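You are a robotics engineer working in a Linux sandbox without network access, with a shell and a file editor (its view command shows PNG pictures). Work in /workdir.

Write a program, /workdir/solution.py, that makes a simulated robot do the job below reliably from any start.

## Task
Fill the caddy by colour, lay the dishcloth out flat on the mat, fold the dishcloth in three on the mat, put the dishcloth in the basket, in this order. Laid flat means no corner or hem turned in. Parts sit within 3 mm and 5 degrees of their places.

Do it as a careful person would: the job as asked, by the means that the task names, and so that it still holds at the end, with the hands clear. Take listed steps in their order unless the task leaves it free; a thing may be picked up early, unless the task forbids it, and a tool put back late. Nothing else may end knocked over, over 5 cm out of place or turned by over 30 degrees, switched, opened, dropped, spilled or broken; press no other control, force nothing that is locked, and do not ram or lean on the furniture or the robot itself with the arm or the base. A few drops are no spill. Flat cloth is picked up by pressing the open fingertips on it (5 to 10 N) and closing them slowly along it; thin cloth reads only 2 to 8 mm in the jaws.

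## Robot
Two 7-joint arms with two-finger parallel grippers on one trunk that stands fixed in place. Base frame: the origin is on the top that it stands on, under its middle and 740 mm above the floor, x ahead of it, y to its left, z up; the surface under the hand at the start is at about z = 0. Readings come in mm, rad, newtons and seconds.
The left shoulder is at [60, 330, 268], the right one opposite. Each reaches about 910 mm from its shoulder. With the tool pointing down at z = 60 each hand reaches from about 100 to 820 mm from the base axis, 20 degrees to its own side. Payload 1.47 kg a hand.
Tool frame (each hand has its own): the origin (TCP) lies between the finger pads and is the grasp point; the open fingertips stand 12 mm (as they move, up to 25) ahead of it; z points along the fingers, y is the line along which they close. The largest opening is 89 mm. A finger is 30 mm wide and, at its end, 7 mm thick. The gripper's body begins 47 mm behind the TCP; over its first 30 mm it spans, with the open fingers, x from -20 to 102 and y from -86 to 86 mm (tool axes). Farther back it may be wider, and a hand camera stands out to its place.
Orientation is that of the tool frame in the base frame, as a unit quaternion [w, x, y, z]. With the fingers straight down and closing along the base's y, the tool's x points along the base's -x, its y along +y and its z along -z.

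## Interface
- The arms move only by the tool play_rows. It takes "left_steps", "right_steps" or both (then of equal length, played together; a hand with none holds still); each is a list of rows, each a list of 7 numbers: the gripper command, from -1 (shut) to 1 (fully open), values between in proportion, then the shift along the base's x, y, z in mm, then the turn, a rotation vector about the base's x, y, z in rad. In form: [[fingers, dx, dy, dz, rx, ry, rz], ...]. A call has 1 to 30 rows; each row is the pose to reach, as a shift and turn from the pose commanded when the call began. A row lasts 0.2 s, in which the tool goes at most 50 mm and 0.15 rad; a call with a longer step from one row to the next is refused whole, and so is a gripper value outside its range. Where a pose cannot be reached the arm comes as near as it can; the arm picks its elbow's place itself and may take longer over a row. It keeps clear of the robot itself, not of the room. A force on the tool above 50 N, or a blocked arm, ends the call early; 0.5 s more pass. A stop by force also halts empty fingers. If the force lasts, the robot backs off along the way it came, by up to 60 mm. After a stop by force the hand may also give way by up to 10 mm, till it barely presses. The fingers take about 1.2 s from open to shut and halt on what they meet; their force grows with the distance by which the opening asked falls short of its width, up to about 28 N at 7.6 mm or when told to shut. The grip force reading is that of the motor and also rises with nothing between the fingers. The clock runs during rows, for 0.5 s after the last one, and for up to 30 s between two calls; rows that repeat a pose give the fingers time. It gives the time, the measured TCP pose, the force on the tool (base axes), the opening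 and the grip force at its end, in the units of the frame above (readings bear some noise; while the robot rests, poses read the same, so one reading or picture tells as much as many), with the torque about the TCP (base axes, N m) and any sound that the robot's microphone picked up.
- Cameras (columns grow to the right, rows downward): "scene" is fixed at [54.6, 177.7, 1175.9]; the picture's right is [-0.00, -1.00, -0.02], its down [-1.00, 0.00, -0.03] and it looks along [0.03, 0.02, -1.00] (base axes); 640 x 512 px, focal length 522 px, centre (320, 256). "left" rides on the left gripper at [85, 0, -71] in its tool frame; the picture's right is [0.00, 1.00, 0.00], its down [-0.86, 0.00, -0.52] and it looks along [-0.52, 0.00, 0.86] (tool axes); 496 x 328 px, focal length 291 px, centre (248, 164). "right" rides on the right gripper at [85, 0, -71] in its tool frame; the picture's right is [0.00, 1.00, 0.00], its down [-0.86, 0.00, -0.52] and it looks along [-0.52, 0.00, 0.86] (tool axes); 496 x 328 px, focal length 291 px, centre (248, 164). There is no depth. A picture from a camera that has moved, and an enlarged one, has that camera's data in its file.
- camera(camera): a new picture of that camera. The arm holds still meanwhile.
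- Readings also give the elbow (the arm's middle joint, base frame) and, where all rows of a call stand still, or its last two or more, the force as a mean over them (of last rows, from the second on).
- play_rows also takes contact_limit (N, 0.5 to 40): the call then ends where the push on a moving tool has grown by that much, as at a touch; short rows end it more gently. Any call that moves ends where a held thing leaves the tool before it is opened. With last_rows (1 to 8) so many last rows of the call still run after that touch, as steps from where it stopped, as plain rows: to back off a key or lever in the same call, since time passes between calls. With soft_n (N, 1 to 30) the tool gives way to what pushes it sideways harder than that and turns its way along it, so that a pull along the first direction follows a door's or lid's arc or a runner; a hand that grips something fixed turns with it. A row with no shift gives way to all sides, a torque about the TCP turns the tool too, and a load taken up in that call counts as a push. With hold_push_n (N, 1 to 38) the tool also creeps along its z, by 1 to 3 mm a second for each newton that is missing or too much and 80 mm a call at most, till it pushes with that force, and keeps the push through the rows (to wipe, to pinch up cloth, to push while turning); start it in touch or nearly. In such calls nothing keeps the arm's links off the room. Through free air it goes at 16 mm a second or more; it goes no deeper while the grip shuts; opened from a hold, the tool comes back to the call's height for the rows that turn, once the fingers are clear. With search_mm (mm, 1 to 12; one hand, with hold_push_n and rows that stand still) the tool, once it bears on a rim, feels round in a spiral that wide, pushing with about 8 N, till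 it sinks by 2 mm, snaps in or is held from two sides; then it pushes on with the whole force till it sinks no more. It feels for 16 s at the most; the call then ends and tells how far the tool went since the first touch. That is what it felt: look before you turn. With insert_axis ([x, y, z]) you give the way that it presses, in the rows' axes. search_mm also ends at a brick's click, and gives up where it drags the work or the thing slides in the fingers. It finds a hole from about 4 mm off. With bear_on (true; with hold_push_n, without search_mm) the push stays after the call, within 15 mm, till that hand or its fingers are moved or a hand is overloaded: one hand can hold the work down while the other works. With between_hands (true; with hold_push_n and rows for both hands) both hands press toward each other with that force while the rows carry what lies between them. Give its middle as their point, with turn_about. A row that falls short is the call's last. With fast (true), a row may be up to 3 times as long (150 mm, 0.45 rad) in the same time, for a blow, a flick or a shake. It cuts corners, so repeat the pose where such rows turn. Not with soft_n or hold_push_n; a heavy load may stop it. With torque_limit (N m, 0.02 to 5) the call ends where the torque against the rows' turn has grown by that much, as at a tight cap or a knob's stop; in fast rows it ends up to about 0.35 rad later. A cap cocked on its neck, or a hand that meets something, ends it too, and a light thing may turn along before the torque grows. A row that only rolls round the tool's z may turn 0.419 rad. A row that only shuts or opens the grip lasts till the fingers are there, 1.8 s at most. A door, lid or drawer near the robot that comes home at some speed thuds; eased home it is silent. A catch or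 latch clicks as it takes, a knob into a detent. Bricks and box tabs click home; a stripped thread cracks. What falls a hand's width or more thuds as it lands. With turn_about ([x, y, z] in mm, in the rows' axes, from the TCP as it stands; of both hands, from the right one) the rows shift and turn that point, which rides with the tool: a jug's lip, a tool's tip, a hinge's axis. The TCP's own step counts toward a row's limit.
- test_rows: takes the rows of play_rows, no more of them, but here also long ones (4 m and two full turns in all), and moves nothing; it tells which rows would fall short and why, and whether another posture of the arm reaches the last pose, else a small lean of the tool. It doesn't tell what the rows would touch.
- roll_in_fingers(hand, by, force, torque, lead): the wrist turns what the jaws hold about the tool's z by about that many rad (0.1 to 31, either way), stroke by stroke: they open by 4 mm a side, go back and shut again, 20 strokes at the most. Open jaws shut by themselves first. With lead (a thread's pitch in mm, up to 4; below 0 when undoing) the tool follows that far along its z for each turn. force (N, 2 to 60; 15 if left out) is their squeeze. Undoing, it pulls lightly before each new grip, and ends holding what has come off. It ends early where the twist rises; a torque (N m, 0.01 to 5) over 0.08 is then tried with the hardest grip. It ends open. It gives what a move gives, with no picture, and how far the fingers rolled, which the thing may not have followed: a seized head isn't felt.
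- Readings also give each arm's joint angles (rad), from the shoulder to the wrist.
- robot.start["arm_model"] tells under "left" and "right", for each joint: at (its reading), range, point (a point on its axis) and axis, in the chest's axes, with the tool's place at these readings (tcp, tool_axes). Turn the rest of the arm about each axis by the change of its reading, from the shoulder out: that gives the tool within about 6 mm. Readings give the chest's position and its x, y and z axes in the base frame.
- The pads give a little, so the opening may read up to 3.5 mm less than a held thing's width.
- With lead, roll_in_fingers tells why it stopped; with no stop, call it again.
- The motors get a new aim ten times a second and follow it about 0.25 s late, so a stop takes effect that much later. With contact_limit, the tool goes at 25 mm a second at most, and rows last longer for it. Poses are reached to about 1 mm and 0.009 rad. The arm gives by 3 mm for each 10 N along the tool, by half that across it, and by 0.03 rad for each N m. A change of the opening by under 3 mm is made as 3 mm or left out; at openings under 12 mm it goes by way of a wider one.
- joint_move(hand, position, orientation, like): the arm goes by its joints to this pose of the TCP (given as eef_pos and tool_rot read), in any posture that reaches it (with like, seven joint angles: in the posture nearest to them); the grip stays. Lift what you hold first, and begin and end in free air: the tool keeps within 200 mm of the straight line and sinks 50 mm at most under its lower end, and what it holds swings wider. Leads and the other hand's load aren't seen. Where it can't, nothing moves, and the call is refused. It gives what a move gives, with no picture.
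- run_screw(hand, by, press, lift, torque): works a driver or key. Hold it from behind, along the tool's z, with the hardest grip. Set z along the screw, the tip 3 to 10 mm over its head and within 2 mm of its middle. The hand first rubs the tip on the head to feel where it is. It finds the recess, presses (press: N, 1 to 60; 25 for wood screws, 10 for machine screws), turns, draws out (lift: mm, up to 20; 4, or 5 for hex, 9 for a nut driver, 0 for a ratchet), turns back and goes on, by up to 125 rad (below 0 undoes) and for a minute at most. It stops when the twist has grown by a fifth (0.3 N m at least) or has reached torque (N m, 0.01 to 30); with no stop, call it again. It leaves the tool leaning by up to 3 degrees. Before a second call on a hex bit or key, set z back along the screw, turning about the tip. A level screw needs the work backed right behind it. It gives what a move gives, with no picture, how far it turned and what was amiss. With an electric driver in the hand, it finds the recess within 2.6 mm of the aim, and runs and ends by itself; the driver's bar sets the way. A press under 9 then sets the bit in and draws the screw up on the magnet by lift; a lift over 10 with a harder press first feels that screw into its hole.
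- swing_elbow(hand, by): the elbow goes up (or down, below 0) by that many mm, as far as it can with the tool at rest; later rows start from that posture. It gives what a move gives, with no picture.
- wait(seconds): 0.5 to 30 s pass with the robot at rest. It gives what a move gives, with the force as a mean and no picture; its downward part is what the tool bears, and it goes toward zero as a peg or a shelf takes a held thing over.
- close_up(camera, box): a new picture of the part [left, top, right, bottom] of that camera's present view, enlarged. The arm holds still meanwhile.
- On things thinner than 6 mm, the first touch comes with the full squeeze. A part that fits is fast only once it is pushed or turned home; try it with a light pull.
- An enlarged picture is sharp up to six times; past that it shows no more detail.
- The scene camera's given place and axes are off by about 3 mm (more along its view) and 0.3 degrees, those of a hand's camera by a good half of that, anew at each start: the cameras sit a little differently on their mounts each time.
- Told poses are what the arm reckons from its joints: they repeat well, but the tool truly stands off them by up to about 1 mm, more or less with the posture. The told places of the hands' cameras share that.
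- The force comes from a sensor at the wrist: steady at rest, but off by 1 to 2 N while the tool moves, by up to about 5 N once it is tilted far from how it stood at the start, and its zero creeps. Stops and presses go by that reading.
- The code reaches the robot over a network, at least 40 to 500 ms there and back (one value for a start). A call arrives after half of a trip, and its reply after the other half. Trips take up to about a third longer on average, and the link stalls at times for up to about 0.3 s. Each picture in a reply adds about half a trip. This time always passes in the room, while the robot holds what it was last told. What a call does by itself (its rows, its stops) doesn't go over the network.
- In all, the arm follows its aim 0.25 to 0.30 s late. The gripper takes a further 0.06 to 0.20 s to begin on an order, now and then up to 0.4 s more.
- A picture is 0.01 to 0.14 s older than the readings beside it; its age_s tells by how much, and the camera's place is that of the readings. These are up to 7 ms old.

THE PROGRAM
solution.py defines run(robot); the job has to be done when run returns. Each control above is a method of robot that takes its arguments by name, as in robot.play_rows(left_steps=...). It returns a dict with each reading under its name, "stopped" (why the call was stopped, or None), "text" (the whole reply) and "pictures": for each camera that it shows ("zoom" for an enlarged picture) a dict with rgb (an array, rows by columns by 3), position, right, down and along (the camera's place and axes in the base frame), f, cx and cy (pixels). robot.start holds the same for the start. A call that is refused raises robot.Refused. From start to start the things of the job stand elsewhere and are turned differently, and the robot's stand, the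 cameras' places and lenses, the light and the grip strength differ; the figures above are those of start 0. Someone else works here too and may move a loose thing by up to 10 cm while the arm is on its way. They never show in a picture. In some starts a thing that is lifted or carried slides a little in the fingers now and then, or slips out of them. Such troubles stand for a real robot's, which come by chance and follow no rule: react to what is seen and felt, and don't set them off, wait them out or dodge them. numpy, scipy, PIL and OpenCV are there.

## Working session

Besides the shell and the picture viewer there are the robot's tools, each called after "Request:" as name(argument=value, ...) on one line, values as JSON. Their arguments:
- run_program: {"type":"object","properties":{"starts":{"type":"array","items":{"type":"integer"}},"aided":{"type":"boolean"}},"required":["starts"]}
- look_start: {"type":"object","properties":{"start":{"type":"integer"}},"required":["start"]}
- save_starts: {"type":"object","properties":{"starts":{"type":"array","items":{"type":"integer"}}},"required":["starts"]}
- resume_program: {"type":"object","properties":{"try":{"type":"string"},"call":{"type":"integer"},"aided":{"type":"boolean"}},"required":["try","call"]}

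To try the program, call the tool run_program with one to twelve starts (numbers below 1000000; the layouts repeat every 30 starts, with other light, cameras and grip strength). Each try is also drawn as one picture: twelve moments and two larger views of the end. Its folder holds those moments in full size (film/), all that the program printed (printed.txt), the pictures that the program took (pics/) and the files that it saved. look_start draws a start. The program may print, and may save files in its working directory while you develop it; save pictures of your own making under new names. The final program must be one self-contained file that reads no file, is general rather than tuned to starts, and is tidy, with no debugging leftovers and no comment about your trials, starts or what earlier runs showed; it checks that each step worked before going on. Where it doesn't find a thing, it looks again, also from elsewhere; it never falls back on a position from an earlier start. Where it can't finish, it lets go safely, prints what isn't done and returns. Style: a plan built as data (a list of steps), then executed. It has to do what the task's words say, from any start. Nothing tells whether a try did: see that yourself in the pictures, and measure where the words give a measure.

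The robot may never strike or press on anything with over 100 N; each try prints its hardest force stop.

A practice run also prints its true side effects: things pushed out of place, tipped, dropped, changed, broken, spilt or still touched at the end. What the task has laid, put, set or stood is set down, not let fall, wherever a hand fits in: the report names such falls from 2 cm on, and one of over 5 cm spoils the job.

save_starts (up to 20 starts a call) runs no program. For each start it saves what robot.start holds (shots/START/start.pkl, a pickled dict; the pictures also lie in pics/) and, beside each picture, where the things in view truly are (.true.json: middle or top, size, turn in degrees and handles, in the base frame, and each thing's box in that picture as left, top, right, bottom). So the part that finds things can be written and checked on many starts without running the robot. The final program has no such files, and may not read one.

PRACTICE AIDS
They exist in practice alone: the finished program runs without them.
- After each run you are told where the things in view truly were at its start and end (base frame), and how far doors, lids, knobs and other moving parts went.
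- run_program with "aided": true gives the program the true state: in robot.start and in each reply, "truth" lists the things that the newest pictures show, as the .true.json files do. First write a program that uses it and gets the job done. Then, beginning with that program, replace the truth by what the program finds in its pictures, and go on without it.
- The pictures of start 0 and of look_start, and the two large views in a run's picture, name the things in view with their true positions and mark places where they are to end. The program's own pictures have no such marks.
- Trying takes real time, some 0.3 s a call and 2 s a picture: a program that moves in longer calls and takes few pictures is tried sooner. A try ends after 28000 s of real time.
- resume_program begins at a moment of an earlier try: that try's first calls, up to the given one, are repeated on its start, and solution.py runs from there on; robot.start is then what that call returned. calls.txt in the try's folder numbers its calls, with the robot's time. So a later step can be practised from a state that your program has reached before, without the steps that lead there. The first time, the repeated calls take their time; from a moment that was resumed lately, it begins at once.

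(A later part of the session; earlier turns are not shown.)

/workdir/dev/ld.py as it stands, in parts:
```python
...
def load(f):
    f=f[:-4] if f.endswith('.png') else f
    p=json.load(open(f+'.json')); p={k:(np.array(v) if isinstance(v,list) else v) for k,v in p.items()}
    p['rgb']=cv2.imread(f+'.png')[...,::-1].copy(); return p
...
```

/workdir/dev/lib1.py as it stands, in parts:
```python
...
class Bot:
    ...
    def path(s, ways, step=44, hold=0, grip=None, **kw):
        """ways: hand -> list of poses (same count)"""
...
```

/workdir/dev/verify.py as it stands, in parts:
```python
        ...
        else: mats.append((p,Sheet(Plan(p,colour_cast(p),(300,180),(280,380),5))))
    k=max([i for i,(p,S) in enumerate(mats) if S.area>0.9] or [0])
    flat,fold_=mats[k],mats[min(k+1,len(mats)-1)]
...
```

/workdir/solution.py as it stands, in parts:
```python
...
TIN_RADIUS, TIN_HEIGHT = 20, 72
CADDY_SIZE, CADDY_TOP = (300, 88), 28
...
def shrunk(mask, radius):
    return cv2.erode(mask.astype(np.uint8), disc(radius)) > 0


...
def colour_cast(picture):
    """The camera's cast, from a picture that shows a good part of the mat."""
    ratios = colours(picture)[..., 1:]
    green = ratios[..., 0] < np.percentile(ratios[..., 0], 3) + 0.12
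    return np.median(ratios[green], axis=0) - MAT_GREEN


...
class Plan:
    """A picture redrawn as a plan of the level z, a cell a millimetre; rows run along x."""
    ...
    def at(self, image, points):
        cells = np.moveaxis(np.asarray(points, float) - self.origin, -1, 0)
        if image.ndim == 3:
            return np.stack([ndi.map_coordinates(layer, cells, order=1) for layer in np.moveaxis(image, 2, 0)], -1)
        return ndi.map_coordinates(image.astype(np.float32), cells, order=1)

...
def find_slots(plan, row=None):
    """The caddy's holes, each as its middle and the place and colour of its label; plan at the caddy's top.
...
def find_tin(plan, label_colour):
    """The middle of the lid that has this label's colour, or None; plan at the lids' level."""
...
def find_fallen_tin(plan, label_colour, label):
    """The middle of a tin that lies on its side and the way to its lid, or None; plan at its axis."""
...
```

```bash
cd /workdir && cat src/b_vision.py; cat dev/ld.py; ls runs/061_start89/pics | head -30
```

```text
# ---------------------------------------------------------------- seeing

# Colours are (log red/green, log green/blue), with each camera's cast taken out by the mat's green.
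MAT_GREEN = np.array([-0.42, 0.26])
CADDY_WOOD = np.array([0.23, 0.47])
WICKER = np.array([0.22, 0.46])

FINGER_DEPTH = 100            # from a hand's camera to its fingers
TABLE_EDGE = 500
MAT_TOP = 3
CLOTH_LENGTH, CLOTH_WIDTH = 420, 300
TIN_RADIUS, TIN_HEIGHT = 20, 72
CADDY_SIZE, CADDY_TOP = (300, 88), 28
HOLE_RADIUS, HOLE_PITCH, HOLE_ROW, LABEL_ROW = 21, 58, -12, 28
BASKET_SIZE, BASKET_RIM, BASKET_FLOOR = (370, 210), 42, 8

Corner = collections.namedtuple('Corner', 'point outward angle')


def blurred(image, sigma):
    return cv2.GaussianBlur(np.asarray(image, np.float32), (0, 0), sigma)


def disc(radius):
    return cv2.getStructuringElement(cv2.MORPH_ELLIPSE, (2 * radius + 1,) * 2)


def grown(mask, radius):
    return cv2.dilate(mask.astype(np.uint8), disc(radius)) > 0


def shrunk(mask, radius):
    return cv2.erode(mask.astype(np.uint8), disc(radius)) > 0


def largest_part(mask, weight=None):
    labels, count = ndi.label(mask)
    if not count:
        return mask
    return labels == 1 + np.argmax(ndi.sum(mask if weight is None else weight, labels, range(1, count + 1)))


def colours(picture):
    """Log brightness and the two colour ratios of each pixel."""
    logs = np.log(blurred(picture['rgb'], 0.7) + 4)
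    return np.dstack([logs.mean(2), logs[..., 0] - logs[..., 1], logs[..., 1] - logs[..., 2]])


def colour_cast(picture):
    """The camera's cast, from a picture that shows a good part of the mat."""
    ratios = colours(picture)[..., 1:]
    green = ratios[..., 0] < np.percentile(ratios[..., 0], 3) + 0.12
    return np.median(ratios[green], axis=0) - MAT_GREEN


def project(picture, points):
    rays = np.asarray(points, float) - picture['position']
    scale = picture['f'] / np.maximum(rays @ picture['along'], 1e-6)
    return np.stack([picture['cx'] + scale * (rays @ picture['right']),
                     picture['cy'] + scale * (rays @ picture['down'])], -1)


def own_fingers(picture):
    """The near-black shapes that reach into a hand camera's picture from its lower edge."""
    brightness = blurred(picture['rgb'], 1.5).max(2)
    redness = colours(picture)[..., 1]
    low = (np.arange(len(brightness))[:, None] - picture['cy']) / picture['f'] > 0.08
    dark = (brightness < 0.36 * np.percentile(brightness, 90)) & low & (redness > -0.2) & (redness < 0.5)
    labels = ndi.label(grown(shrunk(dark, 3), 3))[0]
    return grown(np.isin(labels, labels[-1][labels[-1] > 0]), 4)


def anchored(picture, tcp):
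    """A hand camera's picture with its place shifted sideways so that the fingers stand evenly about the TCP."""
    low = slice(int(picture['cy'] + 0.14 * picture['f']), None)
    brightness = np.log(blurred(picture['rgb'], 0.8).max(2) + 10)
    edges = (abs(cv2.Sobel(brightness, -1, 1, 0)) * own_fingers(picture))[low]
    shifts = np.arange(-24, 25)
    match = np.array([(edges * np.roll(edges[:, ::-1], shift, 1)).sum() for shift in shifts])
    weights = np.maximum(match - 0.85 * match.max(), 1e-9)
    middle = (shifts @ weights / weights.sum() + edges.shape[1]) / 2 - picture['cx']
    position, right = np.array(picture['position']), np.array(picture['right'])
    return dict(picture, position=position + right * ((tcp - position) @ right - FINGER_DEPTH * middle / picture['f']))


def has_slid(before, after):
    """Whether the thing between the fingers has shifted; one of two bands of it may be hidden."""
    x, y, f = int(before['cx']), int(before['cy']), before['f']
    def detail(picture, top, bottom, margin):
        grey = np.log(blurred(picture['rgb'], 1).mean(2) + 15)
        return (grey - blurred(grey, 6))[y + int(top * f) - margin:y + int(bottom * f) + margin,
                                         x - int(0.09 * f) - margin:x + int(0.09 * f) + margin]
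    match = max((cv2.matchTemplate(detail(after, *band, 12), detail(before, *band, 0), cv2.TM_CCOEFF_NORMED)
                 for band in ((0.03, 0.2), (0.17, 0.45))), key=np.max)
    return match.max() < 0.5 or length(np.subtract(np.unravel_index(match.argmax(), match.shape), 12)) > 4


class Plan:
    """A picture redrawn as a plan of the level z, a cell a millimetre; rows run along x."""

    def __init__(self, picture, cast, middle, half_size, z):
        self.origin = np.round(np.asarray(middle, float) - half_size)
        self.xy = self.origin + np.indices(2 * np.broadcast_to(half_size, 2) + 1).transpose(1, 2, 0)
        pixels = project(picture, np.dstack([self.xy, np.full(self.xy.shape[:2], z)])).astype(np.float32) - 0.5
        redraw = lambda image: cv2.remap(image.astype(np.float32), pixels, None, cv2.INTER_LINEAR)
        self.seen = redraw(~own_fingers(picture)) > 0.99
        self.colour = redraw(colours(picture) - np.r_[0, cast])

    def at(self, image, points):
        cells = np.moveaxis(np.asarray(points, float) - self.origin, -1, 0)
        if image.ndim == 3:
            return np.stack([ndi.map_coordinates(layer, cells, order=1) for layer in np.moveaxis(image, 2, 0)], -1)
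        return ndi.map_coordinates(image.astype(np.float32), cells, order=1)

    def likeness(self, ratios, tolerance):
        return np.exp(-((self.colour[..., 1:] - ratios) ** 2).sum(2) / tolerance ** 2) * self.seen


def fit_shape(plan, likeness, shape, reach, angles):
    """Where a shape (weights over its own coordinates) fits best: middle, long axis and fit from 0 to 1."""
    coarse = blurred(likeness, 1)[::2, ::2]
    cells = np.indices((reach + 1,) * 2).transpose(1, 2, 0) * 2.0 - reach
    def fit(angle):
        weights = shape(cells @ unit(angle), cells @ unit(angle + 90)).astype(np.float32)
        scores = cv2.filter2D(coarse, -1, weights / weights[weights > 0].sum(), borderType=cv2.BORDER_CONSTANT)
        return float(scores.max()), angle, np.unravel_index(scores.argmax(), scores.shape)
    rough = max(map(fit, angles))[1]
    score, angle, cell = max(map(fit, rough + np.arange(-3, 3.1, 0.5)))
    return plan.origin + 2 * np.array(cell), unit(angle), score


def circle(radius):
    """An outline, as 36 points and their outward directions."""
    outward = np.array([unit(angle) for angle in range(0, 360, 10)])
    return radius * outward, outward


def oblong(angle):
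    """The outline of a tin that lies on its side."""
    axes = np.array([unit(angle), unit(angle + 90)])
    sides = [((u, side * TIN_RADIUS), (0, side)) for side in (-1, 1) for u in np.linspace(-30, 30, 12)]
    ends = [((side * TIN_HEIGHT / 2, v), (side, 0)) for side in (-1, 1) for v in np.linspace(-14, 14, 6)]
    return tuple(np.array(part) @ axes for part in zip(*sides, *ends))


def contrasts(plan, middles, outline, blur=2):
    """The contrasts across an outline that is laid round each of these middles, the weakest first."""
    points, outward = outline
    inner, outer = (plan.at(plan.colour, middles[:, None] + points + side * outward) for side in (-blur, blur))
    return np.sort(np.linalg.norm(inner - outer, axis=2), axis=1)


def centre_outline(plan, near, outline, within):
    """The middle, within so many mm of a point, round which an outline is clearest; roughly, then finely."""
    for reach, pitch, blur, counted in ((within, 1.0, 2, slice(4, 26)), (3, 0.25, 1, slice(12, None))):
        steps = np.arange(-reach, reach + pitch / 2, pitch)
        middles = near + np.array(list(itertools.product(steps, steps)))
        near = middles[np.argmax(contrasts(plan, middles, outline, blur)[:, counted].mean(1))]
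    return near


def find_slots(plan, row=None):
    """The caddy's holes, each as its middle and the place and colour of its label; plan at the caddy's top.

    A full caddy looks much the same when turned round, so the direction of its row is given once it is known.
    """
    def shape(along, across):
        board = (abs(along) < CADDY_SIZE[0] / 2) & (abs(across) < CADDY_SIZE[1] / 2)
        around = (abs(along) < CADDY_SIZE[0] / 2 + 10) & (abs(across) < CADDY_SIZE[1] / 2 + 10) & ~board
        from_hole = abs((along + HOLE_PITCH / 2) % HOLE_PITCH - HOLE_PITCH / 2)
        hole = np.hypot(from_hole, across - HOLE_ROW) < HOLE_RADIUS
        label = board & (from_hole < 23) & (abs(across - LABEL_ROW) < 13)
        return 1.0 * (board & ~hole & ~label) - around - label
    angles = range(0, 360, 5) if row is None else heading(row) + np.arange(-60, 61, 5)
    middle, axis, fit = fit_shape(plan, plan.likeness(CADDY_WOOD, 0.16), shape, 176, angles)
    if fit < 0.25:
        return []
    slots = []
    for i in range(-2, 3):
        column = middle + i * HOLE_PITCH * axis
        margins = [[column + u * axis + (LABEL_ROW + side * v) * left_of(axis) for u in range(-14, 15, 2)]
                   for side in (-1, 1) for v in range(6, 13)]
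        colour = max(np.median(plan.at(plan.colour, margins), axis=1), key=lambda c: length(c[1:] - CADDY_WOOD))
        slots.append((column + HOLE_ROW * left_of(axis), column + LABEL_ROW * left_of(axis), colour))
    return slots


def tin_likeness(plan, label_colour):
    """How much each cell has the colour of a label, in sun or shade, where a tin can be."""
    hue = label_colour[1:] * (length(label_colour[1:]) > 0.25)
    palest = np.clip(0.7 - 0.8 * (plan.colour[..., 0] - label_colour[0]), 0.55, 0.9)
    strength = np.clip(plan.colour[..., 1:] @ hue / (hue @ hue + 1e-6), palest, 2)
    like = plan.likeness(strength[..., None] * hue, 0.16 + 0.15 * strength * length(hue))
    free = np.min([np.linalg.norm(plan.xy - base, axis=2) for base in (*ARM_BASE.values(), (0, 0))], axis=0) > 65
    return like * free * (plan.xy[..., 0] < TABLE_EDGE + 8)


def disc_mean(image, radius):
    weights = disc(radius).astype(np.float32)
    return cv2.filter2D(image.astype(np.float32), -1, weights / weights.sum())


def find_tin(plan, label_colour):
    """The middle of the lid that has this label's colour, or None; plan at the lids' level."""
    brightness = plan.colour[..., 0]
    like = tin_likeness(plan, label_colour) * np.exp(-((brightness - label_colour[0] - 0.1) / 1.2) ** 4)
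    fit = disc_mean(like, 14) * np.exp(-disc_mean((brightness - blurred(brightness, 3)) ** 2, 14) / 0.08 ** 2)
    candidates = ((fit > 0.4) & shrunk(plan.seen, TIN_RADIUS))[::2, ::2]
    middles, fit = plan.xy[::2, ::2][candidates], fit[::2, ::2][candidates]
    scores = fit * np.minimum(contrasts(plan, middles, circle(TIN_RADIUS))[:, 4:13].mean(1), 0.3)
    find_tin.s=(scores.max(initial=0),len(scores) and scores[np.linalg.norm(middles-middles[np.argmax(scores)],axis=1)>25].max(initial=0)) #DEV
    if scores.max(initial=0) < 0.155:
        return None
    return centre_outline(plan, middles[np.argmax(scores)], circle(TIN_RADIUS), 3)


def find_fallen_tin(plan, label_colour, label):
    """The middle of a tin that lies on its side and the way to its lid, or None; plan at its axis."""
    like = tin_likeness(plan, label_colour) * (plan.colour[..., 0] < label_colour[0] + 0.7)
    fit = disc_mean(like, 17)
    candidates = ((fit > 0.3) & shrunk(plan.seen, TIN_RADIUS) & (np.linalg.norm(plan.xy - label, axis=2) > 25))[::3, ::3]
    middles, fit = plan.xy[::3, ::3][candidates], fit[::3, ::3][candidates]
    angles = np.arange(0, 180, 10)
    scores = np.array([fit * contrasts(plan, middles, oblong(angle))[:, 5:18].mean(1) for angle in angles])
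    find_fallen_tin.s=(scores.max(initial=0),) #DEV
    if scores.max(initial=0) < 0.1:
        return None
    turn, place = np.unravel_index(scores.argmax(), scores.shape)
    fits = [(centre_outline(plan, middles[place], oblong(angle), 4), angle) for angle in angles[turn] + np.arange(-6, 7, 3)]
    middle, angle = max(fits, key=lambda f: contrasts(plan, f[0][None], oblong(f[1]))[0, 4:26].mean())
    ends = plan.at(disc_mean(like, 5), [[middle + side * 29 * unit(angle) + v * unit(angle + 90) for v in (-8, 0, 8)]
                                        for side in (1, -1)]).mean(1)
    return middle, unit(angle + 180 * np.argmax(ends))


def find_basket(plan):
    """The basket's middle and long axis (pointing away from the robot), or None; plan at its rim."""
    def shape(along, across):
        outside = np.maximum(abs(along) - BASKET_SIZE[0] / 2, abs(across) - BASKET_SIZE[1] / 2)
        return 1.0 * ((outside > -14) & (outside < 0)) - ((outside > 0) & (outside < 12))
    middle, axis, fit = fit_shape(plan, plan.likeness(WICKER, 0.25), shape, 232, range(-90, 90, 4))
    return (middle, axis) if fit > 0.2 else None


def find_mat(plan):
    """The mat's lowest and highest x and y, or None."""
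    green = largest_part(grown(shrunk(plan.likeness(MAT_GREEN, 0.2) > 0.5, 2), 2) | cloth_mask(plan))
    green &= plan.colour[..., 1] < -0.25
    if green.sum() < 20000:
        return None
    return np.percentile(plan.xy[green], [0.1, 99.9], axis=0)


def find_table_edge(plan):
    """The x at which the table gives way to the darker floor; plan at the table's top."""
    bare = shrunk(plan.seen, 3) & ~grown(cloth_mask(plan), 25) & (abs(plan.xy[..., 0] - TABLE_EDGE) < 20)
    darkening = -np.gradient(plan.colour[..., 0], axis=0) * bare
    return plan.origin[0] + np.argmax(darkening.sum(1))


def cloth_mask(plan):
    """The red and white cloth, told from the mat by its redness and from wood by its lack of yellow."""
    red, yellow = plan.colour[..., 1], blurred(plan.colour[..., 2], 1)
    on_table = (plan.xy[..., 0] < TABLE_EDGE - 4) & (np.linalg.norm(plan.xy - ARM_BASE['left'], axis=2) > 72)
    not_green = plan.seen & on_table & (red > -0.2)
    like = not_green & (yellow < 0.125 + 0.13 * np.clip(red, 0, 1.2)) & (yellow > -0.12)
    checks = like & (red > 0.2)
    like |= not_green & grown(like, 2) & grown(red < -0.3, 3)
    like = shrunk(grown(like, 1), 1) & grown(shrunk(checks, 2), 28)
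    labels, count = ndi.label(grown(shrunk(like, 1), 1))
    if not count:
        return labels > 0
    sizes = np.minimum(*(ndi.sum(part, labels, range(1, count + 1)) for part in (checks, red < 0.45)))
    return ndi.binary_fill_holes(labels == 1 + np.argmax(sizes)) & (sizes.max() > 300)


class Sheet:
    """The cloth as seen in a plan."""

    def __init__(self, plan):
        self.plan, self.mask = plan, cloth_mask(plan)
        self.points = plan.xy[self.mask]
        self.on_table = self.points[self.points[:, 0] < TABLE_EDGE - 20]
        self.area = len(self.points) / (CLOTH_LENGTH * CLOTH_WIDTH)

    def tips(self):
        """The corners of the outline, as far as it lies on the table; each is judged by the cloth within 45 mm."""
        if not len(self.on_table):
            return []
        tips = []
        for point in cv2.approxPolyDP(cv2.convexHull(self.on_table.astype(np.int32)), 7, True)[:, 0].astype(float):
            near = self.points[np.linalg.norm(self.points - point, axis=1) < 45]
            tips.append(Corner(point, unit(heading(point - near.mean(0))), 360 * len(near) / (math.pi * 45 ** 2)))
        return tips

    def tip_near(self, point, outward):
        """The tip of the cloth that stands out in a direction, in the neighbourhood of a point."""
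        beyond = np.maximum(np.linalg.norm(self.on_table - point, axis=1) - 15, 0)
        return self.on_table[np.argmax(self.on_table @ outward - 0.4 * beyond)]

    def weave_offset(self, point, direction):
        """By how many degrees the checks near a point are turned from a direction, from -45 to 45."""
        near = shrunk(self.mask, 4) & (np.linalg.norm(self.plan.xy - point, axis=2) < 75)
        along_x, along_y = np.gradient(blurred(self.plan.colour[..., 1], 1.5))
        slope = (along_x + 1j * along_y)[near]
        weave = math.degrees(np.angle((slope ** 4 / np.maximum(abs(slope), 1e-9) ** 2).sum())) / 4
        return (weave - heading(direction) + 45) % 90 - 45

    def edge_point(self, near, inward):
        """Where a line that runs inward through a point first meets the cloth."""
        line = near + np.arange(-25.0, 40)[:, None] * inward
        return line[np.argmax(self.plan.at(self.mask, line) > 0.5)]

    def spreading_corners(self, tried):
        """A right and a left corner to hang the cloth by, or None; the middles of the last spans are given.

        Best are the ends of a long hem that faces away. A short span leaves an end turned over,
        which only the longest span shakes out.
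        """
        def cost(pair):
            span = pair[1].point - pair[0].point
            beyond = ((self.points - pair[0].point) @ left_of(span) < 0).mean()
            covered = abs(self.weave_offset(pair[0].point + span / 2 + left_of(span) / 20, span))
            least, most = sorted(abs(self.weave_offset(corner.point, span)) for corner in pair)
            blunt = sum(max(0, corner.angle - 110) for corner in pair)
            size = max((400 - length(span)) / 4, 0, (length(span) - 440) / 4)
            return 90 * beyond + covered + least + 0.3 * most + blunt + size + abs(heading(span) - 90) / 4
        def can_be_held(right, left):
            span = left.point - right.point
            return (length(span) > 190 and -10 < heading(span) < 145 and can_pinch('right', right.point)
                    and (can_pinch('left', left.point) or right.point[0] > 250 and heading(span) > 80))
        width = lambda pair: length(pair[1].point - pair[0].point)
        repeats = lambda pair: sum(length((pair[0].point + pair[1].point) / 2 - middle) < 60 for middle in tried)
        pairs = [pair for pair in itertools.permutations([tip for tip in self.tips() if tip.angle < 145], 2) if can_be_held(*pair)]
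        self.costs = [(round(cost(p)), p[0].point, p[1].point) for p in sorted(pairs, key=cost)] #DEV
        if not pairs:
            return None
        best = min(pairs, key=cost)
        if width(best) < (CLOTH_LENGTH - 35 if repeats(best) else CLOTH_WIDTH + 5):
            best = max(pairs, key=width)
        return best if repeats(best) < 4 else None

    def direction(self):
        return (cv2.minAreaRect(self.points.astype(np.float32))[2] + 45) % 90 - 45

    def corners(self):
        """Near right, far right, far left, near left."""
        return [self.points[np.argmax(self.points @ unit(self.direction() + diagonal))] for diagonal in (-135, -45, 45, 135)]

    def bluntness(self):
        """The cloth's area within 20 mm of the bluntest corner's tip; a square corner has 400 square mm."""
        depths = [self.points @ unit(self.direction() + diagonal) for diagonal in (-135, -45, 45, 135)]
        return max((depth > depth.max() - 20).sum() for depth in depths)

    def extents(self):
        """The cloth's size from near to far, and from side to side, each at several places."""
        u, v = self.points @ unit(self.direction()), self.points @ unit(self.direction() + 90)
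        def across(a, b):
            return np.array([np.ptp(a[abs(b - level) < 2]) for level in np.linspace(b.min() + 30, b.max() - 30, 11)])
        return across(u, v), across(v, u)

    def share_within(self, middle, axis, size):
        offsets = (self.points - middle) @ np.array([axis, left_of(axis)]).T
        return (abs(offsets) < np.divide(size, 2)).all(1).sum() / max(len(offsets), 1)

    def matches(self, plan):
        """Whether another plan shows the cloth in the same place; a raised hem seems shifted from close by."""
        differs = (cloth_mask(plan) != (self.plan.at(self.mask, plan.xy) > 0.5)) & plan.seen
        return shrunk(differs, 10).sum() < 300
import sys,json,glob,cv2,numpy as np
sys.path.insert(0,'/workdir'); sys.path.insert(0,'/workdir/dev')
from tile import tile
def load(f):
    f=f[:-4] if f.endswith('.png') else f
    p=json.load(open(f+'.json')); p={k:(np.array(v) if isinstance(v,list) else v) for k,v in p.items()}
    p['rgb']=cv2.imread(f+'.png')[...,::-1].copy(); return p
def tcp_of(p):
    r,d,a=p['right'],p['down'],p['along']
    x=-0.857*d-0.515*a; z=-0.515*d+0.857*a
    return p['position']-85*x+71*z
def pics(run): return sorted(f for f in glob.glob('/workdir/runs/%s/pics/*.png'%run) if '000_' not in f)
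if __name__=='__main__':
    for f in pics(sys.argv[1]):
        p=load(f); print(f.split('/')[-1][:-4],tcp_of(p).round().astype(int).tolist(),end='; ')
000_left.json
000_left.png
000_right.json
000_right.png
000_scene.json
000_scene.png
004_right.json
004_right.png
008_left.json
008_left.png
011_left.json
011_left.png
014_left.json
014_left.png
017_left.json
017_left.png
029_left.json
029_left.png
032_left.json
032_left.png
045_left.json
045_left.png
048_left.json
048_left.png
052_left.json
052_left.png
055_left.json
055_left.png
059_left.json
059_left.png
```

View /workdir/runs/061_start89/film.png

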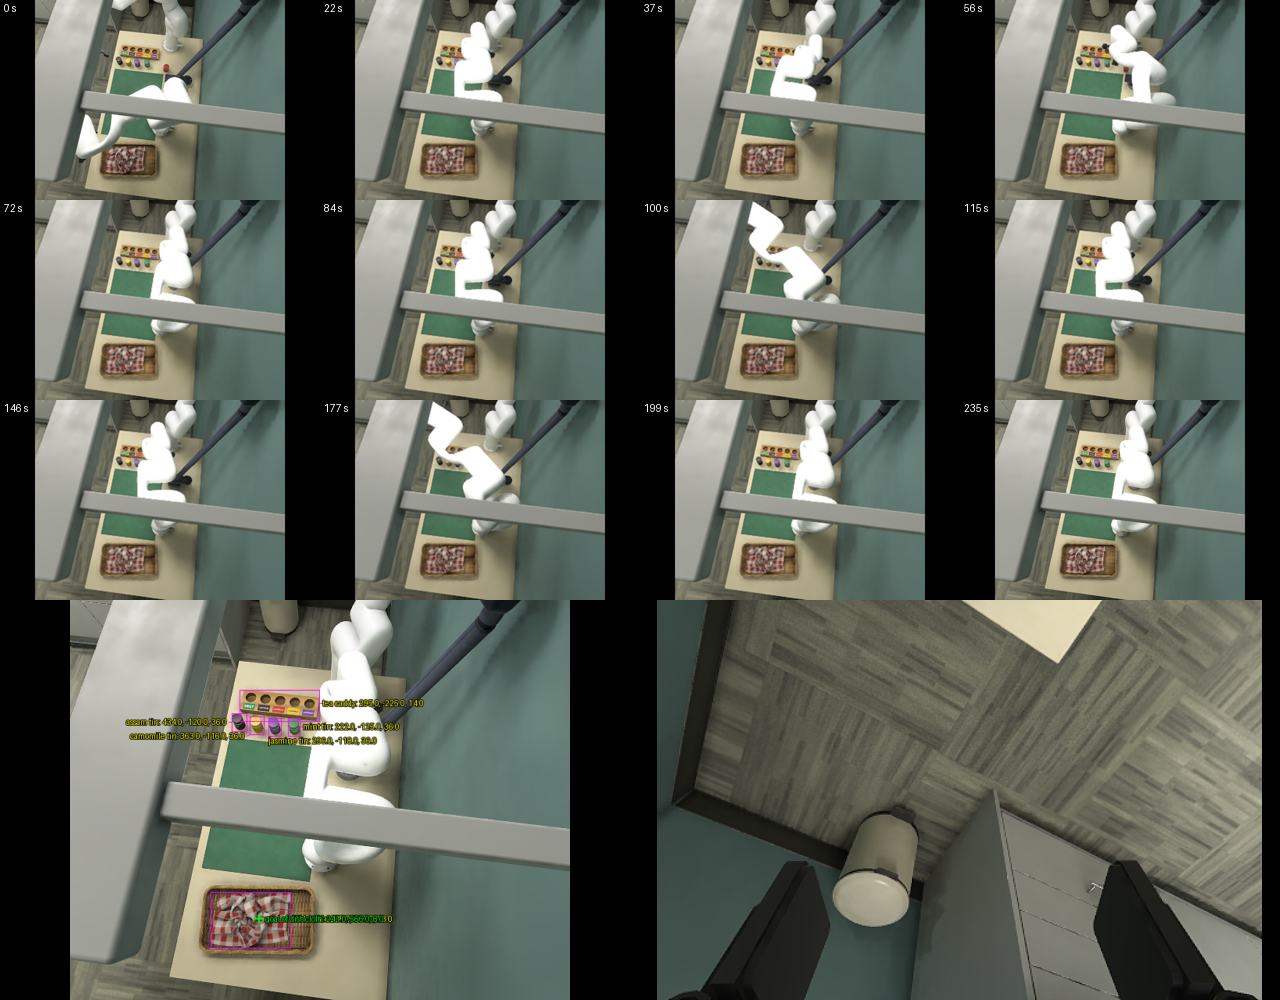

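```bash
cd /workdir && cat mk.sh mkfinal.sh; cat src/a_motion.py; python3 dev/ld.py 061_start89; cat dev/tile.py; ls dev | tr '\n' ' '
```

```text
#!/bin/bash
cd /workdir; cat src/a_motion.py src/b_vision.py src/c_tins.py src/d_cloth.py src/e_plan.py dev/dbg.py dev/$1.py > solution.py; python3 -m pyflakes solution.py 2>/dev/null | grep -i undefined; python3 -c "import solution"; rm -f log.txt
#!/bin/bash
cd /workdir; cat src/0_head.py src/a_motion.py src/b_vision.py src/c_tins.py src/d_cloth.py src/e_plan.py | grep -v '#DEV$' > solution.py
python3 -c "import solution"; python3 - <<'P'
import ast,re,collections
s=open('/workdir/solution.py').read(); t=ast.parse(s)
words=collections.Counter(re.findall(r'\w+',s))
names=[n.name for n in ast.walk(t) if isinstance(n,(ast.FunctionDef,ast.ClassDef))]+[n.id for n in ast.walk(t) if isinstance(n,ast.Name) and isinstance(n.ctx,ast.Store)]
print('unused:',sorted({n for n in names if words[n]<2}),'lines',s.count('\n'),'longest',max(map(len,s.split('\n'))))
import builtins
defined=set(names)|{a.arg for n in ast.walk(t) if isinstance(n,ast.arguments) for a in n.args+n.kwonlyargs+[x for x in (n.vararg,n.kwarg) if x]}|{(a.asname or a.name).split('.')[0] for n in ast.walk(t) if isinstance(n,(ast.Import,ast.ImportFrom)) for a in n.names}|set(dir(builtins))|{n.name for n in ast.walk(t) if isinstance(n,ast.ExceptHandler)}
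print('undefined:',{n.id for n in ast.walk(t) if isinstance(n,ast.Name)}-defined)
P
import collections
import itertools
import math

import cv2
import numpy as np
from scipy import ndimage as ndi
from scipy.sparse.csgraph import shortest_path
from scipy.spatial.transform import Rotation

HANDS = ('left', 'right')
ARM_BASE = {'left': np.array([60.0, 330.0]), 'right': np.array([60.0, -330.0])}
SHOULDER_Z = 268
TIP = 25                      # fingertips ahead of the TCP
OPEN_SHORTER = 13             # by so much less when the jaws are wide open
WRIST = 272                   # wrist centre behind the fingertips
WRIST_OFFSET = 76
OPEN = 89
POINTING_DOWN = Rotation.from_quat([0, 1, 0, 0])


# ---------------------------------------------------------------- geometry

def unit(degrees):
    return np.array([math.cos(math.radians(degrees)), math.sin(math.radians(degrees))])


def heading(v):
    return math.degrees(math.atan2(v[1], v[0]))


def length(v):
    return float(np.linalg.norm(v))


def left_of(v):
    return np.array([-v[1], v[0]])


def pose(xy, z, yaw, lean=(0, 0)):
    """Where the fingertips are, in mm, and how the hand is turned, in degrees.

    At yaw 0 the jaws close along y and the camera is on the side of -x. The fingers point
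    toward the lean.
    """
    return np.array([xy[0], xy[1], z, yaw, lean[0], lean[1]], float)


def lean_rotation(lean):
    return Rotation.from_rotvec(np.radians([lean[1], -lean[0], 0]))


def tool_frame(p):
    turn = lean_rotation(p[4:]) * Rotation.from_euler('z', p[3], degrees=True) * POINTING_DOWN
    return p[:3] - turn.apply([0, 0, TIP]), turn


def view_pose(xy, height, yaw):
    """The pose in which the hand's camera looks straight down on xy."""
    return pose(np.asarray(xy) + 23 * unit(yaw), height - 126, yaw, -31 * unit(yaw))


def within_reach(hand, p):
    """The pose, leaned as far as it takes to reach it with the elbow clear of the wall behind."""
    out = p[:2] - ARM_BASE[hand]
    radius = length(out)
    out = out / radius
    extra = np.array(sorted(np.arange(-45, 60, 0.5), key=abs))
    inward, across = np.radians(extra - p[4:] @ out), math.radians(p[4:] @ left_of(out))
    wrist_out = np.hypot(radius + WRIST * np.sin(inward), WRIST * math.sin(across)) - WRIST_OFFSET * np.cos(inward)
    wrist_up = p[2] + WRIST * np.cos(np.hypot(inward, across)) + WRIST_OFFSET * np.sin(inward) - SHOULDER_Z
    nearest = np.interp(wrist_up, [20, 150], [175, np.interp(abs(heading(out)), [60, 72], [245, 110])])
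    fits = (wrist_out >= nearest) & (np.hypot(wrist_out, wrist_up) < 625)
    return np.r_[p[:4], p[4:] - extra[np.argmax(fits)] * out]


def can_pinch(hand, xy, slack=0):
    """Whether the hand reaches a place on the table with its fingers pointing straight down."""
    return 280 - slack < length(xy - ARM_BASE[hand]) < 680 + slack


def rows_between(first, second, mm, degrees=7.5):
    """How many rows of at most so many mm and degrees lead from some poses to others."""
    way = second - first
    return math.ceil(max(np.linalg.norm(way[:, :3], axis=1).max() / mm, np.linalg.norm(way[:, 3:], axis=1).max() / degrees))


def way_round(start, goal, obstacles, clearance):
    """The corners of the shortest way to a goal that keeps clear of some points, or None."""
    obstacles = np.array(obstacles)
    corners = [point + 1.15 * clearance * unit(angle) for point in obstacles for angle in range(0, 360, 45)]
    low = np.minimum(start, goal) - [10, 5]
    points = np.array([start, goal] + [point for point in corners if (point > low).all()])
    needed = np.minimum(clearance, np.linalg.norm(points[:2, None] - obstacles, axis=2).min(0) - 1)
    shares = np.linspace(0, 1, 60)[:, None, None]
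    costs = [[length(b - a) + 20 if (np.linalg.norm(a + shares * (b - a) - obstacles, axis=2) > needed).all() else 0
              for b in points] for a in points]
    before = shortest_path(np.array(costs), indices=1, return_predecessors=True)[1]
    way = [0]
    while before[way[-1]] >= 0:
        way.append(before[way[-1]])
    return list(points[way[1:]]) or None


def yaw_margin(hand, xy, yaw):
    """Degrees that the last wrist joint has left at this yaw."""
    return 170 - abs(yaw - heading(np.asarray(xy) - ARM_BASE[hand]) + 180)


def best_yaw(hand, stations, present, period=180):
    """The offset, in whole periods, that suits a series of (place, yaw) best."""
    def cost(offset):
        margin = min(yaw_margin(hand, xy, yaw + offset) for xy, yaw in stations)
        camera = min(length(xy - 95 * unit(yaw + offset) - base) for xy, yaw in stations for base in ARM_BASE.values())
        return 20 * max(0, 15 - margin) + 20 * max(0, 150 - camera) + abs(stations[0][1] + offset - present)
    return min(range(-720, 540, period), key=cost)


# ---------------------------------------------------------------- motion

class Arms:
    """Both arms, moved by fingertip poses."""

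    def __init__(self, robot):
        self.robot = robot
        self.readings = dict(robot.start)
        self.opening = {hand: OPEN for hand in HANDS}
        self.yaw = {hand: 0.0 for hand in HANDS}

    def note(self, reply):
        self.readings.update(reply)
        return reply

    def frame(self, hand):
        w, x, y, z = self.readings[hand + '_tool_rot']
        return np.array(self.readings[hand + '_eef_pos'], float), Rotation.from_quat([x, y, z, w])

    def pose(self, hand):
        tcp, turn = self.frame(hand)
        along = turn.apply([0, 0, 1.0])
        sideways = length(along[:2])
        lean = along[:2] / max(sideways, 1e-9) * math.degrees(math.atan2(sideways, -along[2]))
        yaw = heading((lean_rotation(lean).inv() * turn).apply([-1.0, 0, 0]))
        return np.r_[tcp + TIP * along, yaw + 360 * round((self.yaw[hand] - yaw) / 360), lean]

    def gap(self, hand):
        return self.readings[hand + '_finger_gap']

    def raised(self, hand, by):
        return self.pose(hand) + [0, 0, by, 0, 0, 0]

    def poses(self, hands):
        return np.array([self.pose(hand) for hand in hands])

    def rows(self, ways, step):
        """Poses, one per row and hand, that lead the hands together through their waypoints."""
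        here = self.poses(ways)
        rows = [here]
        for there in np.array(list(ways.values())).transpose(1, 0, 2):
            fine = [np.array([within_reach(hand, p) for hand, p in zip(ways, sample)])
                    for sample in np.linspace(here, there, max(rows_between(here, there, 4, 1), 1) + 1)[1:]]
            for sample, following in zip(fine, fine[1:] + [None]):
                if following is None or rows_between(rows[-1], following, step) > 1:
                    rows += list(np.linspace(rows[-1], sample, max(rows_between(rows[-1], sample, step), 1) + 1)[1:])
            here = there
        return rows[1:]

    def row(self, hand, opening, p):
        (tcp, turn), (goal, goal_turn) = self.frame(hand), tool_frame(p)
        return [2 * opening / OPEN - 1, *(goal - tcp).tolist(), *(goal_turn * turn.inv()).as_rotvec().tolist()]

    def reaches(self, hand, *poses):
        rows = [self.row(hand, self.opening[hand], p) for p in poses]
        return 'fall short' not in self.robot.test_rows(**{hand + '_steps': rows})['text']

    def move(self, ways, step=44, opening=None, shutting=False, pause=0, rest=0, **options):
        """Takes each hand through its list of poses. Returns why it stopped early, or None.

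        The jaws go to their opening at once, or shut evenly on the way.
        """
        rows = self.rows(ways, step)
        shares = np.linspace(1, 0, len(rows) + 1)[1:] if shutting else []
        rows = [self.poses(ways)] * pause + rows + rows[-1:] * rest
        start = dict(self.opening)
        if shutting or opening is not None:
            self.opening.update(dict.fromkeys(ways, opening or 0))
        while rows:
            here = self.poses(ways)
            lead = list(np.linspace(here, rows[0], rows_between(here, rows[0], 47, 8) + 1)[1:-1])[:20]
            batch, rows = lead + rows[:30 - len(lead)], rows[30 - len(lead):]
            steps = {}
            for i, hand in enumerate(ways):
                openings = itertools.chain(np.multiply(shares, start[hand]).tolist(), itertools.repeat(self.opening[hand]))
                steps[hand + '_steps'] = [self.row(hand, gap, row[i]) for gap, row in zip(openings, batch)]
                self.yaw[hand] = batch[len(batch) // 2][i][3]
            stopped = self.note(self.robot.play_rows(**steps, **options))['stopped']
            self.yaw.update({hand: self.pose(hand)[3] for hand in ways})
            if stopped:
                return stopped
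        return None

    def go(self, hand, *poses, **options):
        return self.move({hand: poses}, **options)

    def swing(self, hand, goal):
        """Takes an arm to a pose by its joints, its elbow straight back from the hand. Returns why not, or None."""
        tcp, turn = tool_frame(within_reach(hand, goal))
        bearing = math.radians(heading(goal[:2] - ARM_BASE[hand]))
        posture = [-bearing if hand == 'left' else bearing, -0.6, 0, 2, 0, 1.7, math.radians(goal[3] + 180) - bearing]
        try:
            reply = self.robot.joint_move(hand=hand, position=tcp.tolist(), like=posture,
                                          orientation=np.roll(turn.as_quat(), 1).tolist())
        except self.robot.Refused as refusal:
            return str(refusal)
        self.yaw[hand] = goal[3]
        return self.note(reply)['stopped']

    def centre_elbow(self, hand):
        """Brings an elbow that has drifted to one side back over its arm's base."""
        if abs(self.readings[hand + '_joint angles'][2]) > 0.4:
            self.swing(hand, self.pose(hand))

    def jaws(self, hands, openings, **options):
        """Takes the jaws through these openings, one a row, with the hands at rest."""
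        rows = [[2 * float(opening) / OPEN - 1, 0, 0, 0, 0, 0, 0] for opening in openings]
        self.opening.update(dict.fromkeys(hands, float(openings[-1])))
        return self.note(self.robot.play_rows(**{hand + '_steps': rows for hand in hands}, **options))['stopped']

    def picture(self, hand):
        return self.note(self.robot.camera(camera=hand))['pictures'][hand]

004_right [320, 145, 435]; 008_left [277, -126, 435]; 011_left [129, -109, 187]; 014_left [278, -126, 435]; 017_left [128, -91, 187]; 029_left [278, -126, 436]; 032_left [128, -90, 187]; 045_left [278, -126, 435]; 048_left [130, -113, 187]; 052_left [279, -126, 436]; 055_left [128, -113, 186]; 059_left [278, -125, 435]; 061_left [128, -108, 188]; 065_left [279, -126, 436]; 068_left [128, -112, 187]; 071_left [279, -125, 436]; 074_left [129, -111, 187]; 077_left [278, -126, 436]; 080_left [128, -110, 187]; 083_left [278, -126, 436]; 086_left [128, -109, 187]; 089_left [279, -125, 436]; 092_left [126, -95, 188]; 103_left [279, -125, 435]; 105_left [129, -95, 187]; 116_left [279, -125, 436]; 118_left [128, -109, 187]; 122_left [279, -126, 435]; 124_left [128, -93, 187]; import sys,cv2,numpy as np,os
def tile(files,cols=2,scale=1.0,out='dev/t.png'):
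    ims=[]
    for f in files:
        im=cv2.imread(f) if isinstance(f,str) else f
        im=cv2.resize(im,None,fx=scale,fy=scale,interpolation=cv2.INTER_CUBIC if scale>1 else cv2.INTER_AREA)
        if isinstance(f,str): cv2.putText(im,os.path.basename(f)[:-4],(3,14),0,0.5,(0,255,255),1)
        ims.append(im)
    h=max(i.shape[0] for i in ims); w=max(i.shape[1] for i in ims)
    rows=-(-len(ims)//cols)
    M=np.zeros((rows*h,cols*w,3),np.uint8)
    for k,i in enumerate(ims):
        M[(k//cols)*h:(k//cols)*h+i.shape[0],(k%cols)*w:(k%cols)*w+i.shape[1]]=i
    cv2.imwrite(out,M)
if __name__=='__main__':
    tile(sys.argv[3:],int(sys.argv[1]),float(sys.argv[2]))
c0.py col.py col2.py d_cloth_043.py d_cloth_old.py dbg.py e1.py e10.py e2.py e3.py e4.py e5.py e6.py e7.py e8.py e9.py final_059.py final_060.py g1.py kin.py land.py ld.py lib0.py lib1.py m0.png m1.png m2.png mk9.py mont.py pairs.pkl r1.py r2.py sp1.py src_035 src_047 src_051 src_056 src_060 sv.py t.png t1.png t2.png tab.py tc1.py tc2.py tc3.py te1.py ticket tile.py tins.pkl tp1.py tp2.py tp3.py ts1.py ts2.py ts3.py ts4.py tv.py tv2.py tv3.py tv4.py tv5.py tv6.py tv7.py tv8.py tv9.py v0.png v1.png v1.py v_hem.py verify.py vis.py wall.py x1.py x2.py x3.py x4.py x5.py x6.py x7.py x8.py x9.py x9a.py x9b.py 
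```

```bash
cd /workdir && python3 - <<'E'
import cv2,numpy as np
ims=[cv2.imread('runs/061_start89/pics/%s.png'%n) for n in ('008_left','011_left','014_left','017_left')]
im=np.vstack([np.hstack(ims[:2]),np.hstack(ims[2:])]); cv2.imwrite('dev/t.png',cv2.resize(im,None,fx=1.5,fy=1.5))
E
```

```text
(no output)
```

View /workdir/dev/t.png

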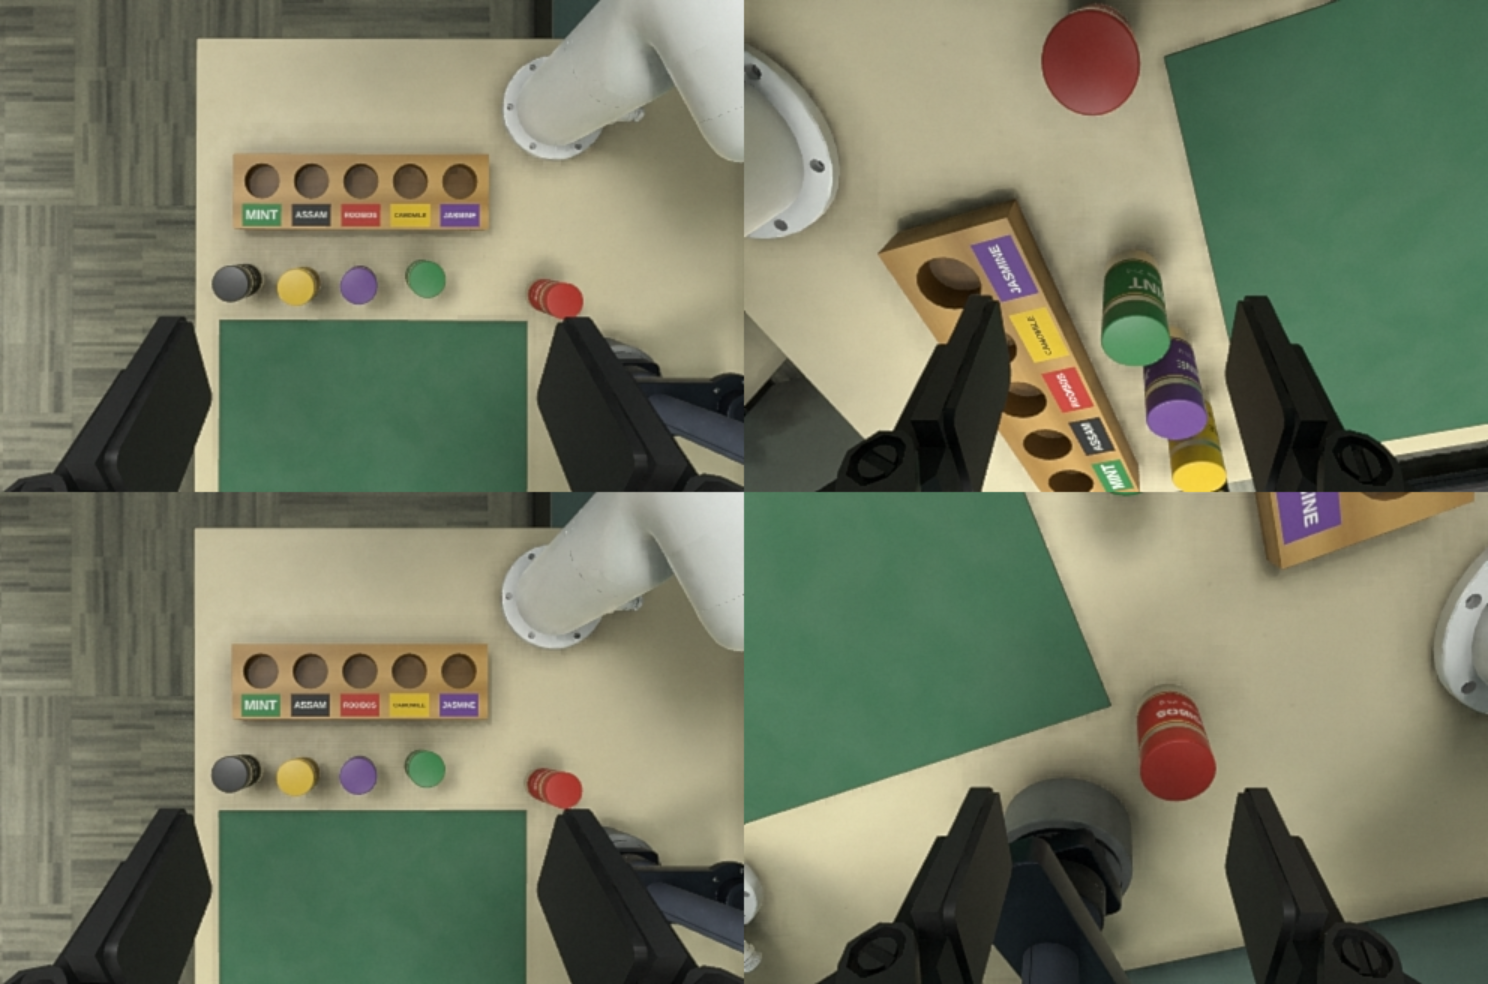

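```bash
cd /workdir && python3 - <<'E'
import sys; sys.path.insert(0,'dev')
from ld import *
from solution import *
for n in ('008','014','029'):
    p=load('runs/061_start89/pics/%s_left'%n); c=colour_cast(p)
    tops,lids,lying=(Plan(p,c,(230,-130),(290,290),z) for z in (CADDY_TOP,TIN_HEIGHT,TIN_RADIUS))
    s=find_slots(tops)[2]
    a=find_tin(lids,s[2]); b=find_fallen_tin(lying,s[2],s[1])
    seen=lids.at(shrunk(lids.seen,20),[[75,-102]])
    lids.seen[:]=True
    print(n,'standing',a,'lying',b,'lid clear of finger mask',seen,'without mask',find_tin(lids,s[2]))
E
sed -i 's/    k=max(\[i for/    if bas is None or not mats: print(r,"incomplete"); continue\n    k=max([i for/' dev/verify.py; python3 dev/verify.py 061
```

```text
008 standing None lying (array([  62.75, -100.5 ]), array([-0.95630476,  0.2923717 ])) lid clear of finger mask [0.] without mask [  71.75 -102.5 ]
014 standing None lying (array([ 54.75, -98.  ]), array([ 0.93969262, -0.34202014])) lid clear of finger mask [0.] without mask [  72.   -102.25]
029 standing None lying (array([ 54.25, -97.5 ]), array([ 0.93969262, -0.34202014])) lid clear of finger mask [0.] without mask [  72.  -102.5]
061_start84 passes 3 flat (0.96, [283, 292, 299, 403, 412, 417, 611]) fold (0.362, [302, 309, 312, 140, 148, 152, 736])
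061_start85 passes 2 flat (0.982, [292, 298, 301, 411, 415, 420, 656]) fold (0.352, [302, 310, 314, 134, 143, 150, 742])
061_start86 passes 2 flat (0.981, [292, 297, 301, 410, 413, 418, 579]) fold (0.347, [304, 312, 317, 137, 141, 152, 789])
061_start87 passes 2 flat (0.97, [290, 295, 300, 407, 413, 420, 636]) fold (0.357, [303, 308, 310, 142, 148, 152, 646])
061_start88 passes 2 flat (0.971, [288, 293, 301, 409, 412, 419, 634]) fold (0.363, [298, 304, 308, 140, 153, 159, 604])
061_start89 incomplete
061_start90 passes 2 flat (0.964, [289, 296, 300, 403, 411, 419, 639]) fold (0.357, [305, 313, 316, 136, 146, 148, 800])
061_start91 passes 2 flat (0.953, [281, 290, 298, 403, 411, 417, 659]) fold (0.335, [296, 305, 311, 126, 142, 145, 807])
061_start92 passes 2 flat (0.989, [292, 299, 303, 410, 415, 422, 738]) fold (0.356, [300, 316, 320, 135, 146, 152, 735])
061_start93 passes 2 flat (1.001, [294, 300, 304, 415, 418, 423, 660]) fold (0.364, [301, 312, 315, 145, 148, 151, 695])
061_start94 passes 2 flat (0.961, [284, 292, 299, 409, 412, 418, 691]) fold (0.342, [295, 301, 306, 138, 140, 152, 673])
061_start95 passes 2 flat (0.975, [290, 295, 301, 409, 414, 419, 685]) fold (0.333, [296, 314, 319, 123, 137, 142, 733])
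```

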